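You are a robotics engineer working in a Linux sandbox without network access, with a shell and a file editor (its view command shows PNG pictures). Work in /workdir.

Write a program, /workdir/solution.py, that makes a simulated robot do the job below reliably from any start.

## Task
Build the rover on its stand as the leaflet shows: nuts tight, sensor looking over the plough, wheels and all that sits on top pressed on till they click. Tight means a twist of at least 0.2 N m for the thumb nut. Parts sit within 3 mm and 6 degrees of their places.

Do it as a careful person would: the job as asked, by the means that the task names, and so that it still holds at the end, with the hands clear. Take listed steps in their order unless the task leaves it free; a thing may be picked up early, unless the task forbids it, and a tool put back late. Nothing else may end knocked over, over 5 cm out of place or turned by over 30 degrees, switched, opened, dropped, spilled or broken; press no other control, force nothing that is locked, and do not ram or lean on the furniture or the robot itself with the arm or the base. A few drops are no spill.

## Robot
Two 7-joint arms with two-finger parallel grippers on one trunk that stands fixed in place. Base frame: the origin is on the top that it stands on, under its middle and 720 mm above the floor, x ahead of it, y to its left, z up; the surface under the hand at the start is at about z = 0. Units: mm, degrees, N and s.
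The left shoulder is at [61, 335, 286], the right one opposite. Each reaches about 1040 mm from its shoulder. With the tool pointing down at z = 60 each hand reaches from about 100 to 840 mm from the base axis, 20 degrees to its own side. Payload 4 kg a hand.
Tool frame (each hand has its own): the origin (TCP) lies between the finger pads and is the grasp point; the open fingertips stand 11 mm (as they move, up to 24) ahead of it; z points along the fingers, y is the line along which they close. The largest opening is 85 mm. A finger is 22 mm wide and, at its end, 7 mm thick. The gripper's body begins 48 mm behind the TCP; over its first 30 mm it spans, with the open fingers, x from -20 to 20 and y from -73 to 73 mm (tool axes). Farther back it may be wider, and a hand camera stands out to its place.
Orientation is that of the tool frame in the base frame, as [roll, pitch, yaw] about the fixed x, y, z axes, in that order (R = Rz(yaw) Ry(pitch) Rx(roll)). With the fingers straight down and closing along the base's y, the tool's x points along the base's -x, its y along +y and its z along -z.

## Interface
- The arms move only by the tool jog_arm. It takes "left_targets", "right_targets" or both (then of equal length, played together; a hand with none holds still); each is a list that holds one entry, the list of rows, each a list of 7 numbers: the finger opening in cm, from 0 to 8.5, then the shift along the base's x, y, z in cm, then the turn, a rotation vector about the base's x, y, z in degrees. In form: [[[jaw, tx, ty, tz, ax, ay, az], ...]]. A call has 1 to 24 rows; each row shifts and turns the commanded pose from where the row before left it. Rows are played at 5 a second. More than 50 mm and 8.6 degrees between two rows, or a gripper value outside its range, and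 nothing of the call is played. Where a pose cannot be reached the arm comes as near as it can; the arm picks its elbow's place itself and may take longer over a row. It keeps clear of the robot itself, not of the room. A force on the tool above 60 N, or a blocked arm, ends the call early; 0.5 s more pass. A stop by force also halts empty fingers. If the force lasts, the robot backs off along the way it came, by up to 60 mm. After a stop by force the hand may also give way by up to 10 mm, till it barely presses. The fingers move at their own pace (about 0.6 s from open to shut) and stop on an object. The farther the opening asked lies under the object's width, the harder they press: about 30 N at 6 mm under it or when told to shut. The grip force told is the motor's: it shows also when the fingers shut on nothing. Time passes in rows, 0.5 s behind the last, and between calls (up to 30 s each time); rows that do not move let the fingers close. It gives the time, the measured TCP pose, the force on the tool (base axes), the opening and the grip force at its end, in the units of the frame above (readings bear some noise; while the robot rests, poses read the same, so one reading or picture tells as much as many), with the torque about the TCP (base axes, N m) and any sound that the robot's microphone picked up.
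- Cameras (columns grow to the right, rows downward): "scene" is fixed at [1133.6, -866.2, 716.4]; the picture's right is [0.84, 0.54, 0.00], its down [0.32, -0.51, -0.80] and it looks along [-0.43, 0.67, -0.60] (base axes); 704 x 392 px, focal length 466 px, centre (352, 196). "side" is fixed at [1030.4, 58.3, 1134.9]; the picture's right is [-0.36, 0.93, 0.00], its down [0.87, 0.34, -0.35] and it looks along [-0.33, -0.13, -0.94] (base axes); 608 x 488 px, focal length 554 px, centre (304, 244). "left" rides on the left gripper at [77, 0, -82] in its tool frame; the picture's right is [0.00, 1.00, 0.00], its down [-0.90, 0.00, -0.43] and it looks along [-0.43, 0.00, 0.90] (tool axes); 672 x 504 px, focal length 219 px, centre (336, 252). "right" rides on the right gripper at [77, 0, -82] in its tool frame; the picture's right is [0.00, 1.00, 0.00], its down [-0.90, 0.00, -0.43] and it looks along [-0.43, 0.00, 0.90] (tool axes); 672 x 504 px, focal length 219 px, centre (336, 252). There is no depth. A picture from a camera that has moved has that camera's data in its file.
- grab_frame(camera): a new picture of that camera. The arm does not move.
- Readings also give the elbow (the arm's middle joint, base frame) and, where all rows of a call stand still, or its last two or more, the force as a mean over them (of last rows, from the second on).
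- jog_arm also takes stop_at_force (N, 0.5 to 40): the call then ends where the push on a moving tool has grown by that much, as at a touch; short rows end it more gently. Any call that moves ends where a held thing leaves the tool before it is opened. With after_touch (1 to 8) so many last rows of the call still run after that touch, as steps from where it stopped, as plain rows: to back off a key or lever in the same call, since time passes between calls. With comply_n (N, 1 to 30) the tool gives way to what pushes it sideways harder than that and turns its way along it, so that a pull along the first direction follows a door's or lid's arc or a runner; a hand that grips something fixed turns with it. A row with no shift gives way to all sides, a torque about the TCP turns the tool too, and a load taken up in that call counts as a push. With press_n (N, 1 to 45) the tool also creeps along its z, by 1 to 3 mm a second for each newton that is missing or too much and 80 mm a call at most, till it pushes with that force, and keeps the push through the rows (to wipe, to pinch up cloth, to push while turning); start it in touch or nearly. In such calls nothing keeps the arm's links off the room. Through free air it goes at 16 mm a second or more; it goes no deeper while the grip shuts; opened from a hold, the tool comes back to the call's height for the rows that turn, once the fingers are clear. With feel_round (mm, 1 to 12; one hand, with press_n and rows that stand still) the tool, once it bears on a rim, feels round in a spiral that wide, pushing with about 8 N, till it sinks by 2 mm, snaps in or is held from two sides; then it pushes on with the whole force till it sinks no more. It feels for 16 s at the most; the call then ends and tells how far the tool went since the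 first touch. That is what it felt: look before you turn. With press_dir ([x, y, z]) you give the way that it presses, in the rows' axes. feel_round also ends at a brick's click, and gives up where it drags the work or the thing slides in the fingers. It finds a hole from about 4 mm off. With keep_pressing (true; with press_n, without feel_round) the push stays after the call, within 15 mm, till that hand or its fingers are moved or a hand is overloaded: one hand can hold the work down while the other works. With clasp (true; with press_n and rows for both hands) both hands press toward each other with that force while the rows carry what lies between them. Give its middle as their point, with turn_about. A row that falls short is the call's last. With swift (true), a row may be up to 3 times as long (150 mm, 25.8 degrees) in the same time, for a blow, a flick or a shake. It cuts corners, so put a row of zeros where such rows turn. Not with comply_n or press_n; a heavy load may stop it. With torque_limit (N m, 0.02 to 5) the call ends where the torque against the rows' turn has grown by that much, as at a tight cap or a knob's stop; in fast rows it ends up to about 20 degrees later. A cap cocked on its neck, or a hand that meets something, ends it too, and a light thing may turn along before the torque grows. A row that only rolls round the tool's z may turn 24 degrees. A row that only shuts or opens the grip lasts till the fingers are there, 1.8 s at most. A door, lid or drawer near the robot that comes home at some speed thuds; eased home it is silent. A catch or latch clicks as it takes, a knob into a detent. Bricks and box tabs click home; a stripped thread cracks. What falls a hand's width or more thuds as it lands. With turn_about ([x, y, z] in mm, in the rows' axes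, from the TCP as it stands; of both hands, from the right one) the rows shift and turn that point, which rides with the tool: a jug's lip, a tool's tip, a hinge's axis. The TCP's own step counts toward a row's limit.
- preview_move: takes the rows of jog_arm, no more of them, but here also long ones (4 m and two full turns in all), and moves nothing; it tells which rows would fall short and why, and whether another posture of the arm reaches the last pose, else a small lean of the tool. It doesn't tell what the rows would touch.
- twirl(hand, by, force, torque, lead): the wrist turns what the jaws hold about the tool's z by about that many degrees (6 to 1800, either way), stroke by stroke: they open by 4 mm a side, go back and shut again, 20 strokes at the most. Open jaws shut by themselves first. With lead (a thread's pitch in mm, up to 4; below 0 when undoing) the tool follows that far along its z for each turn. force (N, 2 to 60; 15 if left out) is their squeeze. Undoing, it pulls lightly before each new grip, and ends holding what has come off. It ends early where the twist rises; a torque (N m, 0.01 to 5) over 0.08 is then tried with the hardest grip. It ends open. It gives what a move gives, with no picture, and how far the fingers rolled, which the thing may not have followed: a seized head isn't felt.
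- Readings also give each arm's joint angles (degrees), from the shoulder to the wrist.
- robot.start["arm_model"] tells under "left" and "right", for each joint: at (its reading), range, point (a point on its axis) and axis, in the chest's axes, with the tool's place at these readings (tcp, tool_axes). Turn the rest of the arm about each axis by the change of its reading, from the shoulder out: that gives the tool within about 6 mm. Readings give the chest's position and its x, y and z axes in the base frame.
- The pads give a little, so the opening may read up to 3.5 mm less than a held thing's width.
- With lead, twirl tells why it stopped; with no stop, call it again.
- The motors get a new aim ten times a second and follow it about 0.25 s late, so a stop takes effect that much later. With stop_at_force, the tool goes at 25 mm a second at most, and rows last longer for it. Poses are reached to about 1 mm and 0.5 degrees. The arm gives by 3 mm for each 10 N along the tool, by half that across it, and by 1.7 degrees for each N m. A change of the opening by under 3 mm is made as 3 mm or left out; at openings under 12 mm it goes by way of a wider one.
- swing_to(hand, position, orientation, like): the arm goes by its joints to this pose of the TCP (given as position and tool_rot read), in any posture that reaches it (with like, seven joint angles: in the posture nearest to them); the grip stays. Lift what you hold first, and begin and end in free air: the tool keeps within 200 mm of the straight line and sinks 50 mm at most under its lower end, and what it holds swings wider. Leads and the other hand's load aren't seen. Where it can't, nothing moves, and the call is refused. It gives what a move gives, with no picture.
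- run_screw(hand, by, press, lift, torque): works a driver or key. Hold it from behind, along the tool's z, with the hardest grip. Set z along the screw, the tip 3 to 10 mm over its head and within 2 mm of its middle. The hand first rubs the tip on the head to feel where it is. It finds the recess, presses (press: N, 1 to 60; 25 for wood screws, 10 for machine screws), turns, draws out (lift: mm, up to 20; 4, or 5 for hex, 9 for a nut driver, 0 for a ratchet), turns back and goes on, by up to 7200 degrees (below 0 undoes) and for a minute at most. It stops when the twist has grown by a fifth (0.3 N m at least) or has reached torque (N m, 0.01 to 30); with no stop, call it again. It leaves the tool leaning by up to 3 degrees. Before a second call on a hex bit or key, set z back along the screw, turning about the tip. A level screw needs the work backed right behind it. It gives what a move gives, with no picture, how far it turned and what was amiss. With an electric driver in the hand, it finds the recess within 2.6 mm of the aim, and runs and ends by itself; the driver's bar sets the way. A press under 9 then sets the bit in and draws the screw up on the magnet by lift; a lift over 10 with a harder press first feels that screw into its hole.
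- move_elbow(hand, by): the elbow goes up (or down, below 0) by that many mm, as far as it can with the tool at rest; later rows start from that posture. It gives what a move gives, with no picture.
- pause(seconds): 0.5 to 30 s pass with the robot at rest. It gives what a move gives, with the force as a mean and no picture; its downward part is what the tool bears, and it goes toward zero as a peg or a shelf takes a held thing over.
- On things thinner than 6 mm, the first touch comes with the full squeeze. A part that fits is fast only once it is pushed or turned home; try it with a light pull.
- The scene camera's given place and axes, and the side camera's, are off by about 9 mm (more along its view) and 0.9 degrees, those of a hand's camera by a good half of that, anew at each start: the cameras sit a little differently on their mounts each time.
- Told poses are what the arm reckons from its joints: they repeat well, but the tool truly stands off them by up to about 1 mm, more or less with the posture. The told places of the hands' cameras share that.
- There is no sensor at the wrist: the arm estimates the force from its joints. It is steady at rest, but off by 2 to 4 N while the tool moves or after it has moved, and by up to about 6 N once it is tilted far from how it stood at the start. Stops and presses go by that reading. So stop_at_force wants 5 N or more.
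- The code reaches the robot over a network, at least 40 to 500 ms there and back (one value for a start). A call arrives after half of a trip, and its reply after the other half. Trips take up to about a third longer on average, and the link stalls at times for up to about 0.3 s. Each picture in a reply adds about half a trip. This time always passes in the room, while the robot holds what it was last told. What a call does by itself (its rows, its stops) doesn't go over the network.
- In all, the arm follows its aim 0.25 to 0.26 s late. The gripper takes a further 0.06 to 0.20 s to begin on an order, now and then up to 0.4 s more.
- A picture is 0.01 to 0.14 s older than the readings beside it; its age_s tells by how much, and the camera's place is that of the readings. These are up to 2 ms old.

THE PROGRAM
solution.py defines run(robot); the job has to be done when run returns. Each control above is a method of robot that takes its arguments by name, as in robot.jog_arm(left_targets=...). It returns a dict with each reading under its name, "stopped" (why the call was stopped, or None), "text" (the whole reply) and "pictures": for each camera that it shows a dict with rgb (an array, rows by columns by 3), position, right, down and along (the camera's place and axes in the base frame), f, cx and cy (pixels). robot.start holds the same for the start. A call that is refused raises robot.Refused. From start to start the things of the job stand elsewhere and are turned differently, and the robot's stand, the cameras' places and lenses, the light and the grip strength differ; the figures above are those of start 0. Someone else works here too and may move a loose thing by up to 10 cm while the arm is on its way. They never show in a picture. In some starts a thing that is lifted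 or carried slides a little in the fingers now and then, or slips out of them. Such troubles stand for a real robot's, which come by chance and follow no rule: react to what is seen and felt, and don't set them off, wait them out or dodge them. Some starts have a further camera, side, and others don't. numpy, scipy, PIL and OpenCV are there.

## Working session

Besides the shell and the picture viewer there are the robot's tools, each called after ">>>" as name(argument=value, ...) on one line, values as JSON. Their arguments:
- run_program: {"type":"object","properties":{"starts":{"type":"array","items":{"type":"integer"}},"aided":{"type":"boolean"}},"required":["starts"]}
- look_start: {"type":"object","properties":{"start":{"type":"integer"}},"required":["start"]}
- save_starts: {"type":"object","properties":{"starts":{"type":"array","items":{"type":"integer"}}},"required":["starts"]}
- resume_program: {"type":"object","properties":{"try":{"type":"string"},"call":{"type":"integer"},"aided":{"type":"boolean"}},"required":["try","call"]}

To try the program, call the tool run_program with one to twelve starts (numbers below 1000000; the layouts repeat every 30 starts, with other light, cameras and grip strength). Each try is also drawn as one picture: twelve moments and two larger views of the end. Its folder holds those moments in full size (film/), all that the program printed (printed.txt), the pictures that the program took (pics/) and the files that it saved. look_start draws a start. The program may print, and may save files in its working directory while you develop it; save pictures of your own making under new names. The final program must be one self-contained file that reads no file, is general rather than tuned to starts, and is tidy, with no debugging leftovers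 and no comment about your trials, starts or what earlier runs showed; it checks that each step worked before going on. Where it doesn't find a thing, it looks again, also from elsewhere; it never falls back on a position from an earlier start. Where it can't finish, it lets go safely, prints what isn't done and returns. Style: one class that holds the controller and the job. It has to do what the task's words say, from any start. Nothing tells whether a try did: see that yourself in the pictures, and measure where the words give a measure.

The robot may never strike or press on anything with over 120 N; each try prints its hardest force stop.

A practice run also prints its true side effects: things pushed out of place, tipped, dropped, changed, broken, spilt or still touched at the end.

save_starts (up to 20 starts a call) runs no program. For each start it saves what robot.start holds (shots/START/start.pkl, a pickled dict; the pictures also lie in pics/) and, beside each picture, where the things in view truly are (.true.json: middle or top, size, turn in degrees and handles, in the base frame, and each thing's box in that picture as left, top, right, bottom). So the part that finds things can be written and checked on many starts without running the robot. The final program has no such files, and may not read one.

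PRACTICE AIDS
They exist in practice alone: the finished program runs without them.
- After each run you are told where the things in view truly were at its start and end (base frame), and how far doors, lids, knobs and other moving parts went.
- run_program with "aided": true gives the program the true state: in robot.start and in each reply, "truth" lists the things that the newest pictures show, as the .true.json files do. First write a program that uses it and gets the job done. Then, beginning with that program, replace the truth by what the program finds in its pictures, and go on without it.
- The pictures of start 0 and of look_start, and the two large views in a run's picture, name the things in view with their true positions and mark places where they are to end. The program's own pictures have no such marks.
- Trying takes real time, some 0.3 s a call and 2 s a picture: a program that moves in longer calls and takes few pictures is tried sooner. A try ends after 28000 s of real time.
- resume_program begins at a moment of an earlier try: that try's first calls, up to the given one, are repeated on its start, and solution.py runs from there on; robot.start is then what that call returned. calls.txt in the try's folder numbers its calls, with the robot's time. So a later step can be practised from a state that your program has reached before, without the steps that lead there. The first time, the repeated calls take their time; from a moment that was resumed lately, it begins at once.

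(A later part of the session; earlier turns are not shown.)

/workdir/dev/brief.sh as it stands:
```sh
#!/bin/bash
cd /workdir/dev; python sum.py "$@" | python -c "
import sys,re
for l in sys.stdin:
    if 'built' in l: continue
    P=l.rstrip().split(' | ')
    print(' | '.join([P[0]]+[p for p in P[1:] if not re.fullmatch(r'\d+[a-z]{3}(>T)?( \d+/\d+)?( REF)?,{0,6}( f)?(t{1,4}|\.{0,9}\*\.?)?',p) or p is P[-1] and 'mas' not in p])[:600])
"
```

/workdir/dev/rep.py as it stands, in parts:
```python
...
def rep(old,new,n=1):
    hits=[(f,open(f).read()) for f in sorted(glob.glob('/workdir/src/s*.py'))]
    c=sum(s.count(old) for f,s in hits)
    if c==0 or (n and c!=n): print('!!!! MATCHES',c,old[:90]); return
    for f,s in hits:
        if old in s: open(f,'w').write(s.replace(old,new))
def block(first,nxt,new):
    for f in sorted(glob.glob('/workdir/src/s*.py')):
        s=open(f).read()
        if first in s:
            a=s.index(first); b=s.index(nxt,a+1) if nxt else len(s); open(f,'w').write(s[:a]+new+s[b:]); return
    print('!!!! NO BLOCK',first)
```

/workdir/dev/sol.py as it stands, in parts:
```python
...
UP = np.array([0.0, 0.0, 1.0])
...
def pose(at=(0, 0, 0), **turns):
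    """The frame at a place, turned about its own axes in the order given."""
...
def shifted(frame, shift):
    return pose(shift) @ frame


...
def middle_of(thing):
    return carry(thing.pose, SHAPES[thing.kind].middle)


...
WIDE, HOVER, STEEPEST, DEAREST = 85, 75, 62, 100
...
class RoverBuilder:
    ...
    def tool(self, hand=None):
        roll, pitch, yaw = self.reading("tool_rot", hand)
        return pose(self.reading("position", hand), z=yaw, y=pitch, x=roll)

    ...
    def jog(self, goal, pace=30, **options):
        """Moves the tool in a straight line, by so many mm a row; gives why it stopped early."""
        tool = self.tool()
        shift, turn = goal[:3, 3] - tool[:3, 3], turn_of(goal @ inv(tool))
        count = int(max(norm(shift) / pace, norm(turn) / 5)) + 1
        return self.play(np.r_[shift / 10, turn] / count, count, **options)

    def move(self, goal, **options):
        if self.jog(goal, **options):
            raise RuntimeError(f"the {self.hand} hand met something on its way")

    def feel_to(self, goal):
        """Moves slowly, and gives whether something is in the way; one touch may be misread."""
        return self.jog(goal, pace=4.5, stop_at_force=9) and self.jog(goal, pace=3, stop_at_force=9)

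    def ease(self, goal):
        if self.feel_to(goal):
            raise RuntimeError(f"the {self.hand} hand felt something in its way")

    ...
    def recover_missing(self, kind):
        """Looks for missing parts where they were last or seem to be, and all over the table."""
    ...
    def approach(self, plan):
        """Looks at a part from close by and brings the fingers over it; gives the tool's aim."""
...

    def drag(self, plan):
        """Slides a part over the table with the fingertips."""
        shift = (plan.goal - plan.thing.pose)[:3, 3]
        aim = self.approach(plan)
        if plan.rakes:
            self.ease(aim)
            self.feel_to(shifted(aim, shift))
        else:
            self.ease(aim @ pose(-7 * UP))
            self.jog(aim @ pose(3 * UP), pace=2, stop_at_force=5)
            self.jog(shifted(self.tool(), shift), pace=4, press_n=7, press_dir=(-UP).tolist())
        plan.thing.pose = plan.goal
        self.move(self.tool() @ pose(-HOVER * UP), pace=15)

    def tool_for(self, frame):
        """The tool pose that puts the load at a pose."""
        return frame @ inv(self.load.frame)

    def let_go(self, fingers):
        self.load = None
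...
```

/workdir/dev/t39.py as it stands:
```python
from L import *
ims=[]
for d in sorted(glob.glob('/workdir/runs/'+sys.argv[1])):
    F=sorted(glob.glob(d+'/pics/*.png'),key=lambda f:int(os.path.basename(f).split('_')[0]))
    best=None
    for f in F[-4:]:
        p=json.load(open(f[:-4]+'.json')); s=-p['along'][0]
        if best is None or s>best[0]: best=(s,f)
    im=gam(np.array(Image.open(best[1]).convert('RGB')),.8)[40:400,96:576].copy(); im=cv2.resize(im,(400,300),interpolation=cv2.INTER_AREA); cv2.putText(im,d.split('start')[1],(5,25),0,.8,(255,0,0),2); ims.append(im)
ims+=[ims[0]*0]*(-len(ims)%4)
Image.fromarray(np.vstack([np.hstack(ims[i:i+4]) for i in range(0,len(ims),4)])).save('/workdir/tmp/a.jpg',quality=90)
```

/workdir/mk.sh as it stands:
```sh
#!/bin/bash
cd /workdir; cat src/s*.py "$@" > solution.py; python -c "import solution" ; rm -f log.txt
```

View /workdir/tmp/a.jpg

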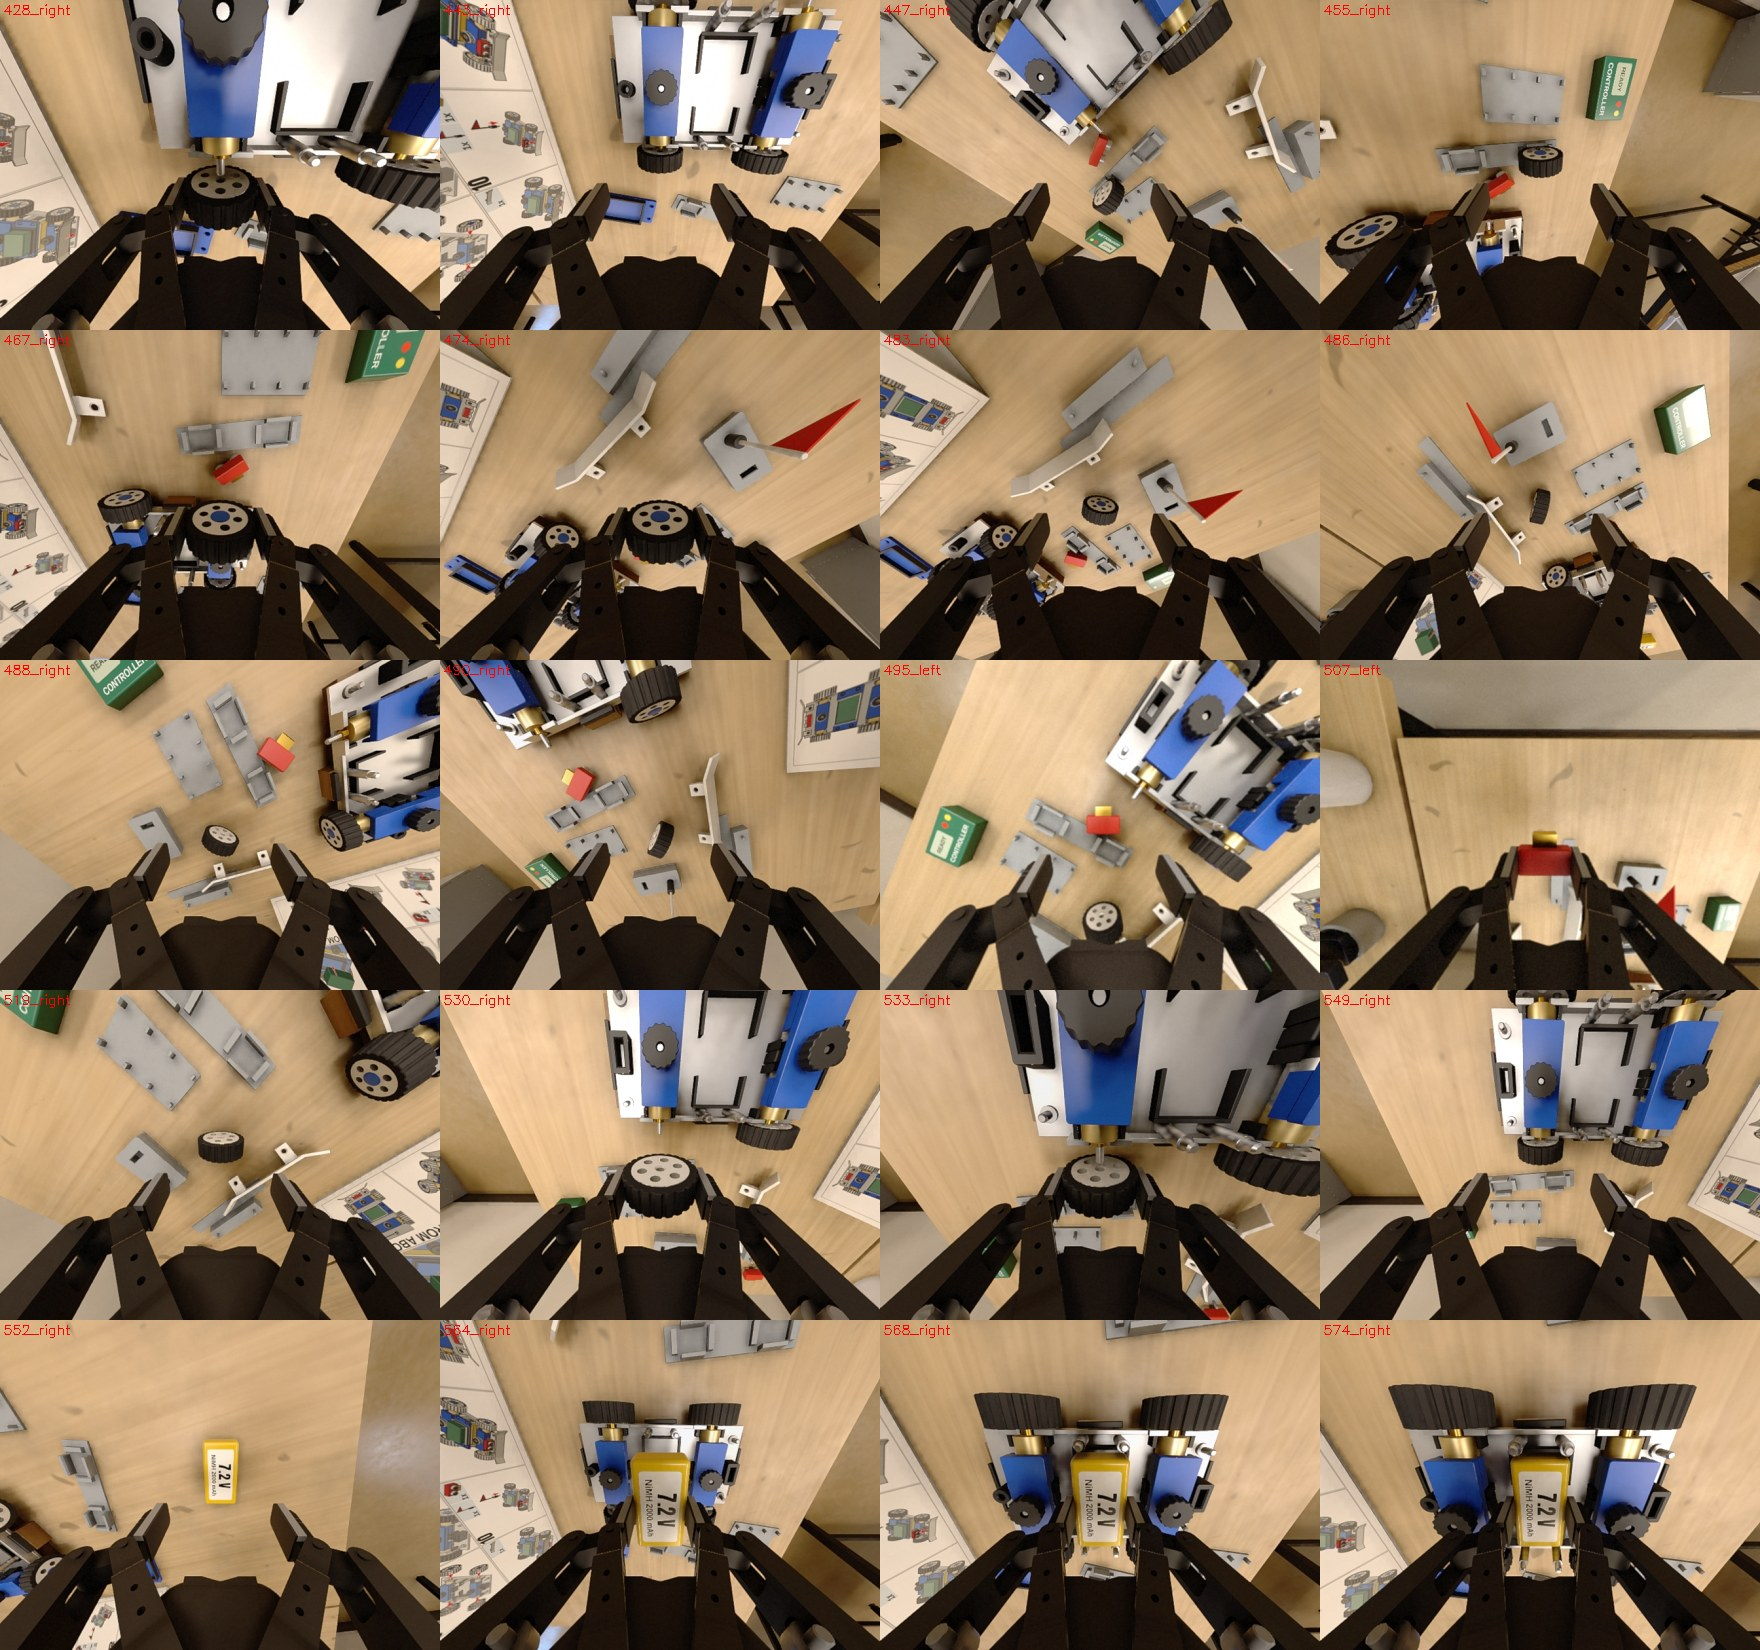

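```bash
cd /workdir && cmp solution.py tmp/clean29.py && echo same; grep -h -o "left the tool.\{0,80\}" runs/02[0-8]*/log.txt | sort | uniq -c | head; grep -h "left the tool" runs/026*/log.txt | head -3 | cut -c1-300; cat dev/rep.py; cat dev/wrap.py
```

```text
same
import glob
def rep(old,new,n=1):
    hits=[(f,open(f).read()) for f in sorted(glob.glob('/workdir/src/s*.py'))]
    c=sum(s.count(old) for f,s in hits)
    if c==0 or (n and c!=n): print('!!!! MATCHES',c,old[:90]); return
    for f,s in hits:
        if old in s: open(f,'w').write(s.replace(old,new))
def block(first,nxt,new):
    for f in sorted(glob.glob('/workdir/src/s*.py')):
        s=open(f).read()
        if first in s:
            a=s.index(first); b=s.index(nxt,a+1) if nxt else len(s); open(f,'w').write(s[:a]+new+s[b:]); return
    print('!!!! NO BLOCK',first)


# ======================= development logging (not part of the program)
import pickle, os, sys, time, copy, traceback, resource
np.set_printoptions(precision=1, suppress=True, linewidth=220)
G = Record(n=0, reviews=[], views=[], fits=[], cks=[], b=None, truth=None, t0=time.time())
def dl(A, B):
    D = inv(A) @ B
    return '[' + ' '.join(f'{x:.1f}' for x in D[:3, 3]) + '|' + ' '.join(f'{x:.1f}' for x in turn_of(D)) + ']'
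def dw(A, B):
    return '[' + ' '.join(f'{x:.1f}' for x in (B - A)[:3, 3]) + '|' + ' '.join(f'{x:.1f}' for x in turn_of(B @ inv(A))) + ']'
LOG = open('log.txt', 'w')
def log(*a):
    print(*a, file=LOG, flush=True)
class Proxy:
    def __init__(s, r): s.r = r; s.start = r.start; s.Refused = r.Refused; s.hard = ''
    def __getattr__(s, k):
        def f(**kw):
            try: r = getattr(s.r, k)(**kw)
            except s.Refused as e:
                log('   REFUSED', k, kw, e); raise
            G.n += 1
            if k == 'grab_frame':
                G.truth = r.get('truth'); return r
            h = G.b.hand
            hard = [l for l in r['text'].split('\n') if l.startswith('hardest')]
            if hard and hard[0] != s.hard: s.hard = hard[0]; log('   !!ARM', G.n, k, hard[0])
            if sys._getframe(3).f_code.co_name == 'push_home':
                ld = G.b.load; T = pose(r[h + '_position']); T[:3, :3] = Rotation.from_euler('xyz', r[h + '_tool_rot'], degrees=True).as_matrix()
                log(f'   push #{G.n}', dw(ld.goal, T @ ld.frame), r[h + '_force'], r['stopped'] or '', r.get('heard') or '')
            elif r['stopped'] or r.get('heard') or 'press_n' in kw or k == 'twirl':
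                ld = G.b.load; T = pose(r[h + '_position']); T[:3, :3] = Rotation.from_euler('xyz', r[h + '_tool_rot'], degrees=True).as_matrix()
                log(f'   #{G.n} t{r["time_s"]} {k}', {a: v for a, v in kw.items() if a in ('press_n', 'feel_round', 'stop_at_force', 'by')}, 'off', dw(G.goal, T @ ld.frame) if ld and hasattr(G, 'goal') else r[h + '_position'], 'F', r[h + '_force'], 'w', r[h + '_width'], str(r['stopped'])[:48], 'HEARD ' + str(r['heard']) if r.get('heard') else '', r.get('fingers rolled', ''))
            return r
        return f
_look = RoverBuilder.look
def look(self):
    v = _look(self); v.n = G.n
    G.views.append(dict(n=G.n, hand=self.hand, tool=self.tool(), width=float(self.reading('width')), mount=self.mounts[self.hand], truth=G.truth))
    return v
RoverBuilder.look = look
_fit = fit
def fit(shape, frame, views, freedom, *a, **kw):
    r = _fit(shape, frame, views, freedom, *a, **kw)
    if sys._getframe(1).f_code.co_name in ('measure_seat', 'measure_rover'):
        log(f'     rover #{views[0].n} {r[1]:.2f}', dw(frame, r[0])); G.fits.append(dict(n=views[0].n, kind='chassis', prior=frame, pose=r[0], match=r[1], by='rover', built=copy.deepcopy(G.b.built)))
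    return r
_sighting = sighting
def sighting(kind, frame, views, freedom, **kw):
    r = _sighting(kind, frame, views, freedom, **kw); by = sys._getframe(1).f_code.co_name.replace('near', 'measure_load')
    if (len(views) == 1 or by == 'is_seated' and views) and by not in ('search', 'spot', 'sightings', 'reverse_of', '<genexpr>') and hasattr(views[0], 'n'):
        tr = [np.array(t['centre']) - middle_of(r) for t in G.truth or [] if t['name'].endswith(kind)]
        A = kw.get('axes', np.eye(4))
        m = pose(SHAPES[kind].middle)
        log(f'     {by} #{views[0].n} {kind} {r.match:.2f}', dw(inv(A) @ frame @ m, inv(A) @ r.pose @ m), f'truth{min(tr, key=norm)}' if tr else '')
        G.fits.append(dict(n=views[0].n, kind=kind, prior=frame, pose=r.pose, match=r.match, by=by, screens=copy.deepcopy(views[0].screens)))
    return r
_next = RoverBuilder.next_move
def next_move(self, kind):
    G.cks.append((G.n, copy.deepcopy({k: v for k, v in vars(self).items() if k not in ('robot', 'state', 'rover')})))
    dump()
    p = _next(self, kind); G.goal = p.goal
    log(f'@{G.n} t{self.state["time_s"]} {kind}: {p.thing.kind} from {p.thing.pose[:3, 3]} to {p.goal[:3, 3]} {p.hand} cost {p.cost:.0f} lean {lean_of(p.thing.pose @ p.grip.aim):.0f}/{lean_of(p.goal @ p.grip.aim):.0f} ' + (f'w{p.grip.width} open {p.take.opening:.0f}/{p.put.opening:.0f} r{np.argmin(tilts_from_rests(p.thing.kind, p.goal))}+{min(tilts_from_rests(p.thing.kind, p.goal)):.0f} {"SEAT" if p.seat is not None else "TABLE"}' if p.grip.width else ('rake ' if p.rakes else '') + 'DRAG'))
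    return p
RoverBuilder.next_move = next_move
_review = RoverBuilder.review
def review(self, views, middle, reach, trusted):
    G.reviews.append(dict(ns=[v.n for v in views], middle=middle, reach=reach, trusted=trusted, truth=G.truth, b=copy.deepcopy({k: v for k, v in vars(self).items() if k not in ('robot', 'state', 'rover')})))
    old = [(t, t.lost) for t in self.loose]; t0 = time.process_time()
    _review(self, views, middle, reach, trusted); o = ''
    for t in self.loose:
        if all(t is not u or l != t.lost for u, l in old):
            tr = [np.array(x['centre']) - middle_of(t) for x in G.truth or [] if x['name'].endswith(t.kind)]; tl = tilts_from_rests(t.kind, t.pose)
            o += f' {t.kind}{"?" if t.lost else ""} {t.match:.2f} {middle_of(t).round().astype(int)} r{np.argmin(tl)}+{min(tl):.0f}' + (f' err{min(map(norm, tr)):.0f}' if tr else '')
    G.reviews[-1]['after'] = copy.deepcopy([t for t in self.loose if all(t is not u for u, l in old)])
    log(f'   review #{G.n} R{len(G.reviews) - 1} v{len(views)} {time.process_time() - t0:.0f}s:{o}')
RoverBuilder.review = review
def dump():
    pickle.dump(dict(views=G.views, fits=G.fits, cks=G.cks, reviews=G.reviews), open('log.pkl', 'wb'))
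_print = print
def print(*a, **kw):
    if 'file' not in kw: _print('>>>', G.n, *a, file=LOG, flush=True)
    _print(*a, **kw)
def run(robot):
    b = G.b = RoverBuilder(Proxy(robot))
    if robot.start['time_s'] > 0:
        folder, n = open('/workdir/tmp/resume.txt').read().split(); G.n = int(n)
        vars(b).update([c for k, c in pickle.load(open(f'/workdir/runs/{folder}/log.pkl', 'rb'))['cks'] if k == G.n][0])
        b.rover = shape_of(SHAPES['chassis'].prisms + [altered(p, corners=carry(inv(b.chassis.pose) @ t.pose, p.corners)) for t in b.built for p in SHAPES[t.kind].prisms], 8)
        RoverBuilder.take_stock = lambda self: None
    try:
        (globals().get('experiment') or RoverBuilder.run)(b)
    except Exception:
        print(traceback.format_exc())
    dump()
    print('built', len(b.built), 't', b.state['time_s'], 'real', round(time.time() - G.t0), 'cpu', round(time.process_time()), 'MB', resource.getrusage(0).ru_maxrss // 1000)
_ml = RoverBuilder.measure_load
def measure_load(self, view):
    old = self.load.frame; _ml(self, view)
    m = pose(SHAPES[self.load.thing.kind].middle)
    if norm(turn_of(self.load.frame @ inv(old))) > 6 or norm(((self.load.frame - old) @ m)[:3, 3]) > 4: log(f'   SWUNG #{view.n} {self.load.thing.kind}', dw(old @ m, self.load.frame @ m))
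RoverBuilder.measure_load = measure_load
_cr = RoverBuilder.clear_rack
def clear_rack(self, held):
    old = held.pose; _cr(self, held)
    if held.pose is not old: log(f'   RACK #{G.n}', dw(old, held.pose))
RoverBuilder.clear_rack = clear_rack
```

```bash
cd /workdir && grep -h -B1 -E "slipped|met something" runs/02[0-8]*/log.txt | cut -c1-220 | head -40; grep -h -c DRAG runs/02*/log.txt | sort | uniq -c
```

```text
   #246 t496.9 jog_arm {'stop_at_force': 9} off [1.6 -0.4 31.9|-0.1 -0.2 0.2] F [1.3, -2.8, 2.2] w 24.7 stopped in row 3 (left hand): the force on the t  
>>> 246 Trying again: the left hand met something on its way.
--
   #710 t1646.3 swing_to {} off [-288.6 438.0 159.2|27.0 -26.7 86.6] F [-0.3, 1.9, -2.3] w 0.0 stopped (right hand): the held thing left the to HEARD thud 
>>> 710 Trying again: the plough slipped out of the fingers.
--
     approach #726 plough 0.76 [0.1 -2.1 0.0|-0.3 -0.1 -0.1] 
>>> 734 Trying again: the plough slipped out of the fingers.
--
   #268 t666.5 swing_to {} off [269.8 -452.2 121.2|0.5 0.5 -75.2] F [1.0, 6.5, -0.4] w 0.0 stopped (right hand): the held thing left the to HEARD thud 
>>> 268 Trying again: the nut slipped out of the fingers.
--
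   #690 t1557.4 swing_to {} off [29.2 54.0 69.3|-0.1 0.2 0.1] F [-1.5, 0.8, 0.3] w 0.0 stopped (left hand): the held thing left the too HEARD thud 
>>> 690 Trying again: the mast slipped out of the fingers.
--
   #206 t386.4 swing_to {} off [-36.4 -143.5 29.9|-0.2 -0.3 0.1] F [-0.8, 0.9, -0.6] w 0.0 stopped (right hand): the held thing left the to  
>>> 206 Trying again: the nut slipped out of the fingers.
--
   #419 t1017.1 jog_arm {} off [96.7 -382.7 -5.4|-0.1 0.4 -122.4] F [0.5, -0.3, -0.4] w 1.5 stopped in row 4 (right hand): the held thing le  
>>> 419 Trying again: the battery slipped out of the fingers.
--
   #726 t1815.9 jog_arm {'stop_at_force': 9} off [-105.7 233.8 -17.9|65.4 27.9 -121.4] F [0.0, 0.9, 0.5] w 43.9 stopped in row 4 (right hand): the force on the   
>>> 726 Trying again: the right hand met something on its way.
--
   #733 t1835.1 jog_arm {'stop_at_force': 9} off [-337.8 280.4 -17.8|-0.1 57.0 -0.0] F [0.2, 0.4, 0.9] w 43.9 stopped in row 4 (right hand): the force on the   
>>> 733 Trying again: the right hand met something on its way.
--
   #740 t1862.0 jog_arm {'stop_at_force': 9} off [-318.9 261.5 -17.8|-44.4 44.4 81.8] F [-0.7, 1.4, 0.6] w 43.9 stopped in row 4 (right hand): the force on the   
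>>> 740 Trying again: the right hand met something on its way.
--
   #747 t1877.2 jog_arm {'stop_at_force': 9} off [-305.5 267.0 -17.7|-66.0 26.9 121.3] F [-0.7, -0.2, 1.7] w 43.9 stopped in row 4 (right hand): the force on the   
>>> 747 Trying again: the right hand met something on its way.
--
   #754 t1892.5 jog_arm {'stop_at_force': 9} off [-300.9 279.6 -17.5|-85.8 0.0 158.1] F [0.3, 1.1, 1.2] w 43.9 stopped in row 4 (right hand): the force on the   
>>> 754 Trying again: the right hand met something on its way.
--
   #761 t1907.6 jog_arm {'stop_at_force': 9} off [-306.5 292.3 -18.0|65.7 27.4 -121.5] F [0.5, 0.7, 0.9] w 43.9 stopped in row 4 (right hand): the force on the   
>>> 761 Trying again: the right hand met something on its way.
--
   #768 t1923.1 jog_arm {'stop_at_force': 9} off [-319.0 298.6 -17.7|44.4 44.8 -81.9] F [0.4, 0.7, 0.5] w 43.9 stopped in row 4 (right hand): the force on the   
     35 0
      8 1
      1 2
      1 3
```

```bash
cd /workdir/dev && python - <<'EOF'
from rep import *
rep('''        if self.jog(goal, **options):
            raise RuntimeError(f"the {self.hand} hand met something on its way")
''','''        stopped = self.jog(goal, **options)
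        if stopped:
            raise RuntimeError(stopped)
''')
block('    def drag(self, plan):','    def tool_for(','''    def drag(self, plan):
        """Slides a part over the table with the fingertips, and looks whether it came along."""
        thing, shift = plan.thing, (plan.goal - plan.thing.pose)[:3, 3]
        aim = self.approach(plan)
        if plan.rakes:
            self.ease(aim)
            self.feel_to(shifted(aim, shift))
        else:
            self.ease(aim @ pose(-7 * UP))
            self.jog(aim @ pose(3 * UP), pace=2, stop_at_force=5)
            self.jog(shifted(self.tool(), shift), pace=4, press_n=7, press_dir=(-UP).tolist())
        thing.pose = plan.goal
        self.move(self.tool() @ pose(-HOVER * UP), pace=15)
        self.recover_missing(thing.kind)
        if all(norm(middle_of(t) - middle_of(thing)) > norm(shift) / 2
               for t in self.loose if t.kind == thing.kind):
            raise RuntimeError(f"the {thing.kind} didn't slide along")

''')
EOF
cd .. && ./mk.sh && python dev/lint.py && ./mk.sh dev/wrap.py
```

```text
2000 lines
```

>>> run_program(starts=[69,80,81,82,83,84,85])

```text
start 69: the program ran to its end; ended at 1670 s after 726 calls; force stops 0; side effects: none; picture: runs/031_start69/film.png
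truly, at the start (base frame, mm): drive motor middle [816.0, -379.0, 16.0], turned -101.0 degrees; drive motor middle [757.0, -368.0, 16.0], turned -101.0 degrees; motor clamp middle [437.0, -258.0, 9.0], turned 84.0 degrees; drive motor middle [733.0, 42.0, 16.0], turned -90.0 degrees; drive motor middle [673.0, 42.0, 16.0], turned -90.0 degrees; motor clamp middle [794.0, 175.0, 9.0], turned 72.0 degrees; rover battery middle [609.0, -610.0, 13.0], turned 163.0 degrees; thumb nut middle [327.0, -525.0, 8.0], turned -79.0 degrees; thumb nut middle [457.0, -96.0, 8.0], turned -144.0 degrees; rover wheel middle [675.0, -424.0, 33.0], turned 70.0 degrees; rover wheel middle [722.0, -39.0, 33.0], turned 95.0 degrees; rover wheel middle [587.0, -392.0, 33.0], turned 70.0 degrees; rover wheel middle [629.0, -47.0, 33.0], turned 95.0 degrees; deck middle [458.0, -394.0, 8.0], turned 168.0 degrees; controller middle [815.0, 51.0, 12.0], turned -86.0 degrees; plough middle [495.0, 33.0, 14.0], turned -94.0 degrees
truly, at the end (base frame, mm): drive motor middle [653.0, -242.0, 42.0], turned 0.0 degrees; drive motor middle [529.0, -241.0, 42.0], turned -1.0 degrees; motor clamp middle [529.0, -200.0, 54.0], turned 90.0 degrees; drive motor middle [654.0, -159.0, 42.0], turned 180.0 degrees; drive motor middle [530.0, -158.0, 42.0], turned 100.0 degrees; motor clamp middle [653.0, -201.0, 54.0], turned -90.0 degrees; rover battery middle [591.0, -201.0, 43.0], turned -91.0 degrees; thumb nut middle [653.0, -201.0, 70.0], turned -85.0 degrees; thumb nut middle [529.0, -200.0, 70.0], turned -173.0 degrees; rover wheel middle [529.0, -274.0, 42.0], turned -1.0 degrees; rover wheel middle [654.0, -126.0, 42.0], turned 180.0 degrees; rover wheel middle [653.0, -275.0, 42.0],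 turned 0.0 degrees; rover wheel middle [530.0, -126.0, 42.0], turned 179.0 degrees; deck middle [591.0, -200.0, 74.0], turned -90.0 degrees; controller middle [591.0, -200.0, 84.0], turned -90.0 degrees; plough middle [701.0, -201.0, 37.0], turned 90.0 degrees
Trying again: the sensor didn't slide along.
Trying again: the controller isn't where it was.
Trying again: the sensor sits badly in the fingers.
The rover is built.
built 18 t 1669.8 real 1709 cpu 173 MB 390

start 80: the program ran to its end; ended at 1726 s after 751 calls; force stops 0; side effects: none; picture: runs/031_start80/film.png
truly, at the start (base frame, mm): drive motor middle [750.0, -477.0, 16.0], turned -110.0 degrees; drive motor middle [693.0, -457.0, 16.0], turned -110.0 degrees; motor clamp middle [623.0, -644.0, 9.0], turned 54.0 degrees; drive motor middle [600.0, 78.0, 16.0], turned -65.0 degrees; drive motor middle [545.0, 53.0, 16.0], turned -65.0 degrees; motor clamp middle [450.0, -141.0, 9.0], turned -89.0 degrees; rover battery middle [768.0, -621.0, 13.0], turned 54.0 degrees; thumb nut middle [837.0, -365.0, 8.0], turned 162.0 degrees; thumb nut middle [833.0, -207.0, 8.0], turned 5.0 degrees; rover wheel middle [684.0, -344.0, 33.0], turned 94.0 degrees; rover wheel middle [674.0, -94.0, 33.0], turned 90.0 degrees; rover wheel middle [590.0, -350.0, 33.0], turned 94.0 degrees; rover wheel middle [580.0, -94.0, 33.0], turned 90.0 degrees; deck middle [527.0, -489.0, 8.0], turned 105.0 degrees; controller middle [721.0, 143.0, 12.0], turned 91.0 degrees; plough middle [443.0, 96.0, 21.0], turned 87.0 degrees
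truly, at the end (base frame, mm): drive motor middle [528.0, -241.0, 42.0], turned -1.0 degrees; drive motor middle [653.0, -242.0, 42.0], turned 163.0 degrees; motor clamp middle [653.0, -200.0, 54.0], turned 90.0 degrees; drive motor middle [529.0, -157.0, 42.0], turned 57.0 degrees; drive motor middle [654.0, -158.0, 42.0], turned 13.0 degrees; motor clamp middle [529.0, -199.0, 54.0], turned -90.0 degrees; rover battery middle [592.0, -200.0, 43.0], turned -91.0 degrees; thumb nut middle [529.0, -199.0, 70.0], turned -138.0 degrees; thumb nut middle [653.0, -200.0, 70.0], turned -143.0 degrees; rover wheel middle [652.0, -274.0, 42.0], turned 179.0 degrees; rover wheel middle [654.0, -126.0, 42.0], turned -1.0 degrees; rover wheel middle [528.0, -273.0, 42.0], turned 180.0 degrees; rover wheel middle [530.0, -125.0, 42.0], turned 180.0 degrees; deck middle [591.0, -200.0, 74.0], turned 90.0 degrees; controller middle [591.0, -200.0, 84.0], turned 90.0 degrees; plough middle [701.0, -201.0, 37.0], turned 90.0 degrees
Trying again: the battery sits badly in the fingers.
Trying again: stopped in row 2 (left hand): the held thing left the tool; the commanded pose is now the measured one.
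The rover is built.
built 18 t 1725.8 real 1705 cpu 99 MB 502

start 81: the program ran to its end; ended at 1741 s after 688 calls; force stops 0; side effects: none; picture: runs/031_start81/film.png
truly, at the start (base frame, mm): drive motor middle [666.0, -415.0, 16.0], turned -80.0 degrees; drive motor middle [607.0, -426.0, 16.0], turned -80.0 degrees; motor clamp middle [503.0, -544.0, 9.0], turned -5.0 degrees; drive motor middle [768.0, 119.0, 16.0], turned -98.0 degrees; drive motor middle [708.0, 128.0, 16.0], turned -98.0 degrees; motor clamp middle [670.0, 347.0, 9.0], turned -100.0 degrees; rover battery middle [771.0, -429.0, 13.0], turned -7.0 degrees; thumb nut middle [578.0, -38.0, 8.0], turned 152.0 degrees; thumb nut middle [573.0, 85.0, 8.0], turned 51.0 degrees; rover wheel middle [747.0, -266.0, 33.0], turned 118.0 degrees; rover wheel middle [758.0, 26.0, 33.0], turned 101.0 degrees; rover wheel middle [664.0, -310.0, 33.0], turned 118.0 degrees; rover wheel middle [666.0, 7.0, 33.0], turned 101.0 degrees; deck middle [503.0, -421.0, 8.0], turned -61.0 degrees; controller middle [778.0, 230.0, 12.0], turned -71.0 degrees; plough middle [422.0, 44.0, 17.0], turned -89.0 degrees
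truly, at the end (base frame, mm): drive motor middle [653.0, -193.0, 42.0], turned 113.0 degrees; drive motor middle [529.0, -191.0, 42.0], turned 113.0 degrees; motor clamp middle [529.0, -149.0, 54.0], turned 89.0 degrees; drive motor middle [654.0, -109.0, 42.0], turned 179.0 degrees; drive motor middle [530.0, -108.0, 42.0], turned 83.0 degrees; motor clamp middle [653.0, -151.0, 54.0], turned -91.0 degrees; rover battery middle [591.0, -150.0, 43.0], turned 89.0 degrees; thumb nut middle [653.0, -151.0, 70.0], turned 124.0 degrees; thumb nut middle [529.0, -149.0, 70.0], turned -3.0 degrees; rover wheel middle [528.0, -224.0, 42.0], turned -1.0 degrees; rover wheel middle [654.0, -77.0, 42.0], turned 179.0 degrees; rover wheel middle [652.0, -225.0, 42.0], turned -1.0 degrees; rover wheel middle [530.0, -75.0, 42.0], turned 179.0 degrees; deck middle [591.0, -150.0, 74.0], turned -91.0 degrees; controller middle [591.0, -150.0, 84.0], turned -91.0 degrees; plough middle [701.0, -151.0, 37.0], turned 89.0 degrees
The rover is built.
built 18 t 1741.1 real 1674 cpu 84 MB 421

start 82: the program ran to its end; ended at 1476 s after 646 calls; force stops 0; side effects: none; picture: runs/031_start82/film.png
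truly, at the start (base frame, mm): drive motor middle [792.0, -397.0, 16.0], turned -55.0 degrees; drive motor middle [743.0, -432.0, 16.0], turned -55.0 degrees; motor clamp middle [542.0, -322.0, 9.0], turned -67.0 degrees; drive motor middle [751.0, 124.0, 16.0], turned -104.0 degrees; drive motor middle [692.0, 138.0, 16.0], turned -104.0 degrees; motor clamp middle [833.0, 221.0, 9.0], turned 77.0 degrees; rover battery middle [642.0, -581.0, 13.0], turned 48.0 degrees; thumb nut middle [480.0, -143.0, 8.0], turned 7.0 degrees; thumb nut middle [621.0, -289.0, 8.0], turned 143.0 degrees; rover wheel middle [789.0, -273.0, 33.0], turned 90.0 degrees; rover wheel middle [713.0, 28.0, 33.0], turned 96.0 degrees; rover wheel middle [695.0, -273.0, 33.0], turned 90.0 degrees; rover wheel middle [620.0, 18.0, 33.0], turned 96.0 degrees; deck middle [445.0, -470.0, 8.0], turned 156.0 degrees; controller middle [697.0, 360.0, 12.0], turned -133.0 degrees; plough middle [436.0, 244.0, 17.0], turned 70.0 degrees
truly, at the end (base frame, mm): drive motor middle [579.0, -191.0, 42.0], turned 0.0 degrees; drive motor middle [703.0, -192.0, 42.0], turned 121.0 degrees; motor clamp middle [580.0, -150.0, 54.0], turned -91.0 degrees; drive motor middle [704.0, -109.0, 42.0], turned 179.0 degrees; drive motor middle [580.0, -109.0, 42.0], turned -68.0 degrees; motor clamp middle [703.0, -151.0, 54.0], turned -91.0 degrees; rover battery middle [641.0, -150.0, 43.0], turned 89.0 degrees; thumb nut middle [703.0, -151.0, 70.0], turned -20.0 degrees; thumb nut middle [579.0, -150.0, 70.0], turned 143.0 degrees; rover wheel middle [579.0, -224.0, 42.0], turned 0.0 degrees; rover wheel middle [704.0, -76.0, 42.0], turned 179.0 degrees; rover wheel middle [702.0, -225.0, 42.0], turned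 -1.0 degrees; rover wheel middle [580.0, -76.0, 42.0], turned 180.0 degrees; deck middle [641.0, -150.0, 74.0], turned -90.0 degrees; controller middle [641.0, -150.0, 84.0], turned -90.0 degrees; plough middle [751.0, -151.0, 37.0], turned 90.0 degrees
Trying again: the motor isn't where it was.
The rover is built.
built 18 t 1476.3 real 1524 cpu 97 MB 579

start 83: the program ran to its end; ended at 1530 s after 685 calls; force stops 0; side effects: none; picture: runs/031_start83/film.png
truly, at the start (base frame, mm): drive motor middle [798.0, -441.0, 16.0], turned -122.0 degrees; drive motor middle [747.0, -409.0, 16.0], turned -122.0 degrees; motor clamp middle [480.0, -191.0, 9.0], turned -98.0 degrees; drive motor middle [741.0, 143.0, 16.0], turned -73.0 degrees; drive motor middle [683.0, 126.0, 16.0], turned -73.0 degrees; motor clamp middle [599.0, 110.0, 9.0], turned 92.0 degrees; rover battery middle [621.0, -468.0, 13.0], turned 90.0 degrees; thumb nut middle [580.0, 8.0, 8.0], turned -50.0 degrees; thumb nut middle [514.0, 18.0, 8.0], turned -124.0 degrees; rover wheel middle [665.0, -367.0, 33.0], turned 89.0 degrees; rover wheel middle [796.0, -39.0, 33.0], turned 70.0 degrees; rover wheel middle [571.0, -366.0, 33.0], turned 89.0 degrees; rover wheel middle [708.0, -6.0, 33.0], turned 70.0 degrees; deck middle [445.0, -475.0, 8.0], turned 146.0 degrees; controller middle [838.0, 123.0, 12.0], turned 63.0 degrees; plough middle [385.0, 205.0, 17.0], turned -152.0 degrees
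truly, at the end (base frame, mm): drive motor middle [580.0, -191.0, 42.0], turned 0.0 degrees; drive motor middle [703.0, -192.0, 42.0], turned 62.0 degrees; motor clamp middle [580.0, -150.0, 54.0], turned -90.0 degrees; drive motor middle [704.0, -109.0, 42.0], turned 180.0 degrees; drive motor middle [580.0, -109.0, 42.0], turned 29.0 degrees; motor clamp middle [703.0, -150.0, 54.0], turned 90.0 degrees; rover battery middle [642.0, -151.0, 43.0], turned 90.0 degrees; thumb nut middle [580.0, -150.0, 70.0], turned -75.0 degrees; thumb nut middle [704.0, -151.0, 70.0], turned -180.0 degrees; rover wheel middle [703.0, -225.0, 42.0], turned 0.0 degrees; rover wheel middle [704.0, -76.0, 42.0], turned 180.0 degrees; rover wheel middle [580.0, -224.0, 42.0], turned 0.0 degrees; rover wheel middle [580.0, -76.0, 42.0], turned 180.0 degrees; deck middle [642.0, -150.0, 74.0], turned -90.0 degrees; controller middle [642.0, -150.0, 84.0], turned 90.0 degrees; plough middle [752.0, -151.0, 37.0], turned 90.0 degrees
Trying again: the fingers missed the controller.
The rover is built.
built 18 t 1530.3 real 1575 cpu 100 MB 410

start 84: the program ran to its end; ended at 1353 s after 646 calls; force stops 0; side effects: none; picture: runs/031_start84/film.png
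truly, at the start (base frame, mm): drive motor middle [681.0, -116.0, 16.0], turned -117.0 degrees; drive motor middle [628.0, -88.0, 16.0], turned -117.0 degrees; motor clamp middle [813.0, -95.0, 9.0], turned 38.0 degrees; drive motor middle [609.0, 451.0, 16.0], turned -99.0 degrees; drive motor middle [550.0, 461.0, 16.0], turned -99.0 degrees; motor clamp middle [390.0, 530.0, 9.0], turned 118.0 degrees; rover battery middle [508.0, -142.0, 13.0], turned -154.0 degrees; thumb nut middle [682.0, -191.0, 8.0], turned 8.0 degrees; thumb nut middle [554.0, 357.0, 8.0], turned -135.0 degrees; rover wheel middle [695.0, 49.0, 33.0], turned 84.0 degrees; rover wheel middle [744.0, 374.0, 33.0], turned 91.0 degrees; rover wheel middle [601.0, 58.0, 33.0], turned 84.0 degrees; rover wheel middle [650.0, 373.0, 33.0], turned 91.0 degrees; deck middle [385.0, -109.0, 8.0], turned -113.0 degrees; controller middle [788.0, 623.0, 12.0], turned -26.0 degrees; plough middle [508.0, 688.0, 17.0], turned -27.0 degrees
truly, at the end (base frame, mm): drive motor middle [652.0, 158.0, 42.0], turned 0.0 degrees; drive motor middle [528.0, 159.0, 42.0], turned 21.0 degrees; motor clamp middle [652.0, 200.0, 54.0], turned 90.0 degrees; drive motor middle [529.0, 242.0, 42.0], turned 155.0 degrees; drive motor middle [652.0, 242.0, 42.0], turned 157.0 degrees; motor clamp middle [528.0, 201.0, 54.0], turned 88.0 degrees; rover battery middle [590.0, 201.0, 43.0], turned -90.0 degrees; thumb nut middle [653.0, 200.0, 70.0], turned 31.0 degrees; thumb nut middle [529.0, 201.0, 70.0], turned 171.0 degrees; rover wheel middle [528.0, 127.0, 42.0], turned 0.0 degrees; rover wheel middle [529.0, 275.0, 42.0], turned 180.0 degrees; rover wheel middle [652.0, 125.0, 42.0], turned 0.0 degrees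; rover wheel middle [653.0, 274.0, 42.0], turned 180.0 degrees; deck middle [591.0, 200.0, 74.0], turned -90.0 degrees; controller middle [591.0, 200.0, 84.0], turned -90.0 degrees; plough middle [701.0, 200.0, 37.0], turned 90.0 degrees
The rover is built.
built 18 t 1353.3 real 1402 cpu 74 MB 400

start 85: the program ran to its end; ended at 1415 s after 659 calls; force stops 0; side effects: none; picture: runs/031_start85/film.png
truly, at the start (base frame, mm): drive motor middle [726.0, -415.0, 16.0], turned -82.0 degrees; drive motor middle [667.0, -424.0, 16.0], turned -82.0 degrees; motor clamp middle [828.0, -156.0, 9.0], turned 62.0 degrees; drive motor middle [633.0, 115.0, 16.0], turned -78.0 degrees; drive motor middle [574.0, 102.0, 16.0], turned -78.0 degrees; motor clamp middle [765.0, -30.0, 9.0], turned -115.0 degrees; rover battery middle [755.0, -566.0, 13.0], turned 54.0 degrees; thumb nut middle [846.0, -418.0, 8.0], turned -157.0 degrees; thumb nut middle [511.0, -327.0, 8.0], turned -26.0 degrees; rover wheel middle [645.0, -258.0, 33.0], turned 95.0 degrees; rover wheel middle [670.0, 5.0, 33.0], turned 91.0 degrees; rover wheel middle [551.0, -266.0, 33.0], turned 95.0 degrees; rover wheel middle [576.0, 3.0, 33.0], turned 91.0 degrees; deck middle [485.0, -451.0, 8.0], turned 109.0 degrees; controller middle [758.0, 115.0, 12.0], turned -79.0 degrees; plough middle [453.0, 71.0, 20.0], turned 59.0 degrees
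truly, at the end (base frame, mm): drive motor middle [529.0, -191.0, 42.0], turned 90.0 degrees; drive motor middle [653.0, -192.0, 42.0], turned 146.0 degrees; motor clamp middle [653.0, -150.0, 54.0], turned 89.0 degrees; drive motor middle [528.0, -108.0, 42.0], turned 67.0 degrees; drive motor middle [652.0, -109.0, 42.0], turned 41.0 degrees; motor clamp middle [529.0, -150.0, 54.0], turned -90.0 degrees; rover battery middle [590.0, -151.0, 43.0], turned 90.0 degrees; thumb nut middle [652.0, -150.0, 70.0], turned -122.0 degrees; thumb nut middle [528.0, -150.0, 70.0], turned -50.0 degrees; rover wheel middle [653.0, -224.0, 42.0], turned 0.0 degrees; rover wheel middle [528.0, -75.0, 42.0], turned 0.0 degrees; rover wheel middle [528.0, -224.0, 42.0], turned 0.0 degrees; rover wheel middle [652.0, -76.0, 42.0], turned -179.0 degrees; deck middle [590.0, -150.0, 74.0], turned 90.0 degrees; controller middle [590.0, -150.0, 84.0], turned -90.0 degrees; plough middle [700.0, -150.0, 37.0], turned 90.0 degrees
The rover is built.
built 18 t 1414.5 real 1495 cpu 81 MB 427
```

```bash
cd /workdir; dev/brief.sh 31 2>&1 | cut -c1-420; cd dev && python t39.py '031*'
```

```text
== 031_start69 | 160cla 33/33 SWUNG #176 clamp [2.6 0.8 3.3|0.3 -1.3 -0.2] | 383sen>D P {R0 v4 sensor 0.64 [671 -89 9] r0+0}
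  400 sensor didn't slide along. | 401sen>T SWUNG #416 sensor [-0.2 0.3 2.2|0.0 -11.9 -0.0] | 513con 24/24
  517 controller isn't where it was. {R1 v4 controller 0.58 [815 51 12] r0+0} | 594sen 40/16 low#609 SWUNG #609 sensor [1.7 0.0 -0.2|-0.1 28.0 0.1]
  609 sensor sits badly in the fingers. {R2 v4 sensor 0.66 [423 -22 8] r0+1} | 626sen>T SWUNG #641 sensor [0.9 -0.2 -4.9|-0.2 -6.4 0.3]
== 031_start80 | 358whe RACK #369 [-0.0 21.5 0.0|0.0 -0.0 0.0] f.......*. | 461bat 24/24 SWUNG #476 battery [5.2 0.7 2.5|1.1 6.8 -2.0]
  476 battery sits badly in the fingers. SWUNG #479 battery [-2.5 -1.2 3.1|0.3 -6.4 -1.5] {R0 v4 battery 0.63 [699 21 14] r0+0} | 556con STOP#569
  569 Trying again: stopped in row 2 (left hand): the held thing left the tool; the commanded pose is now the measured one. {R1 v4 controller 0.51 [678 198 23] r2+0} | 579con>T 12/33 {R2 v4 controller 0.62 [701 34 12] r0+0} | 675sen SWUNG #694 sensor [-0.8 -0.6 5.0|-0.1 -2.8 0.0] f...*.
== 031_start81 | 86mot,,,,,,,,,,, f f
== 031_start82 | 107mot 19/12
  110 motor isn't where it was. {R0 v4 motor 0.63 [750 124 17] r0+0}
== 031_start83 | 479con 24/24
  491 fingers missed the controller. {R0 v4 controller 0.73 [817 31 13] r0+0}
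== 031_start84
== 031_start85 | 333whe RACK #344 [0.0 -18.5 0.0|-0.0 -0.0 -0.0].......*.
```

View /workdir/tmp/a.jpg

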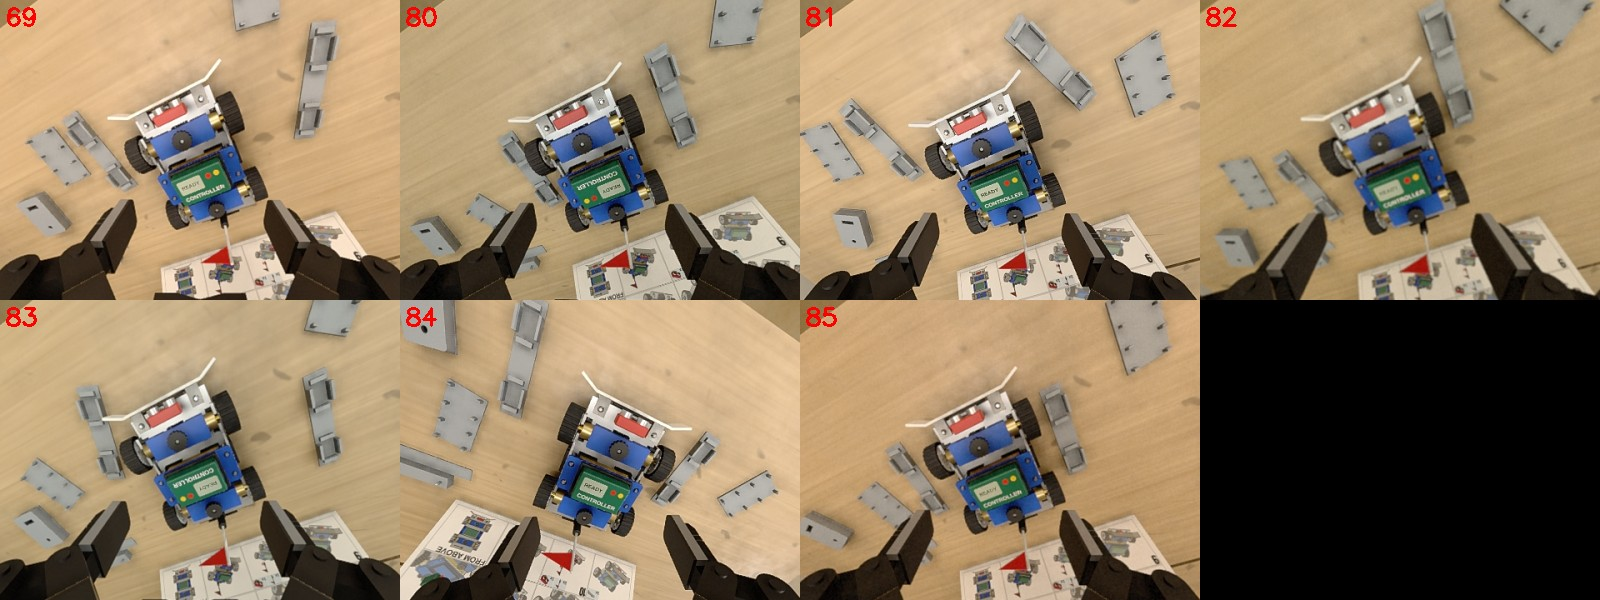

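```bash
cd /workdir && ./mk.sh && python dev/lint.py && cp solution.py tmp/clean32.py && tail -5 solution.py && grep -nE "open\(|pickle|import os|import sys|truth|debug|TODO" solution.py
```

```text
2000 lines
        print(f"Not mounted: {', '.join(left)}." if left else "The rover is built.")


def run(robot):
    RoverBuilder(robot).run()
```

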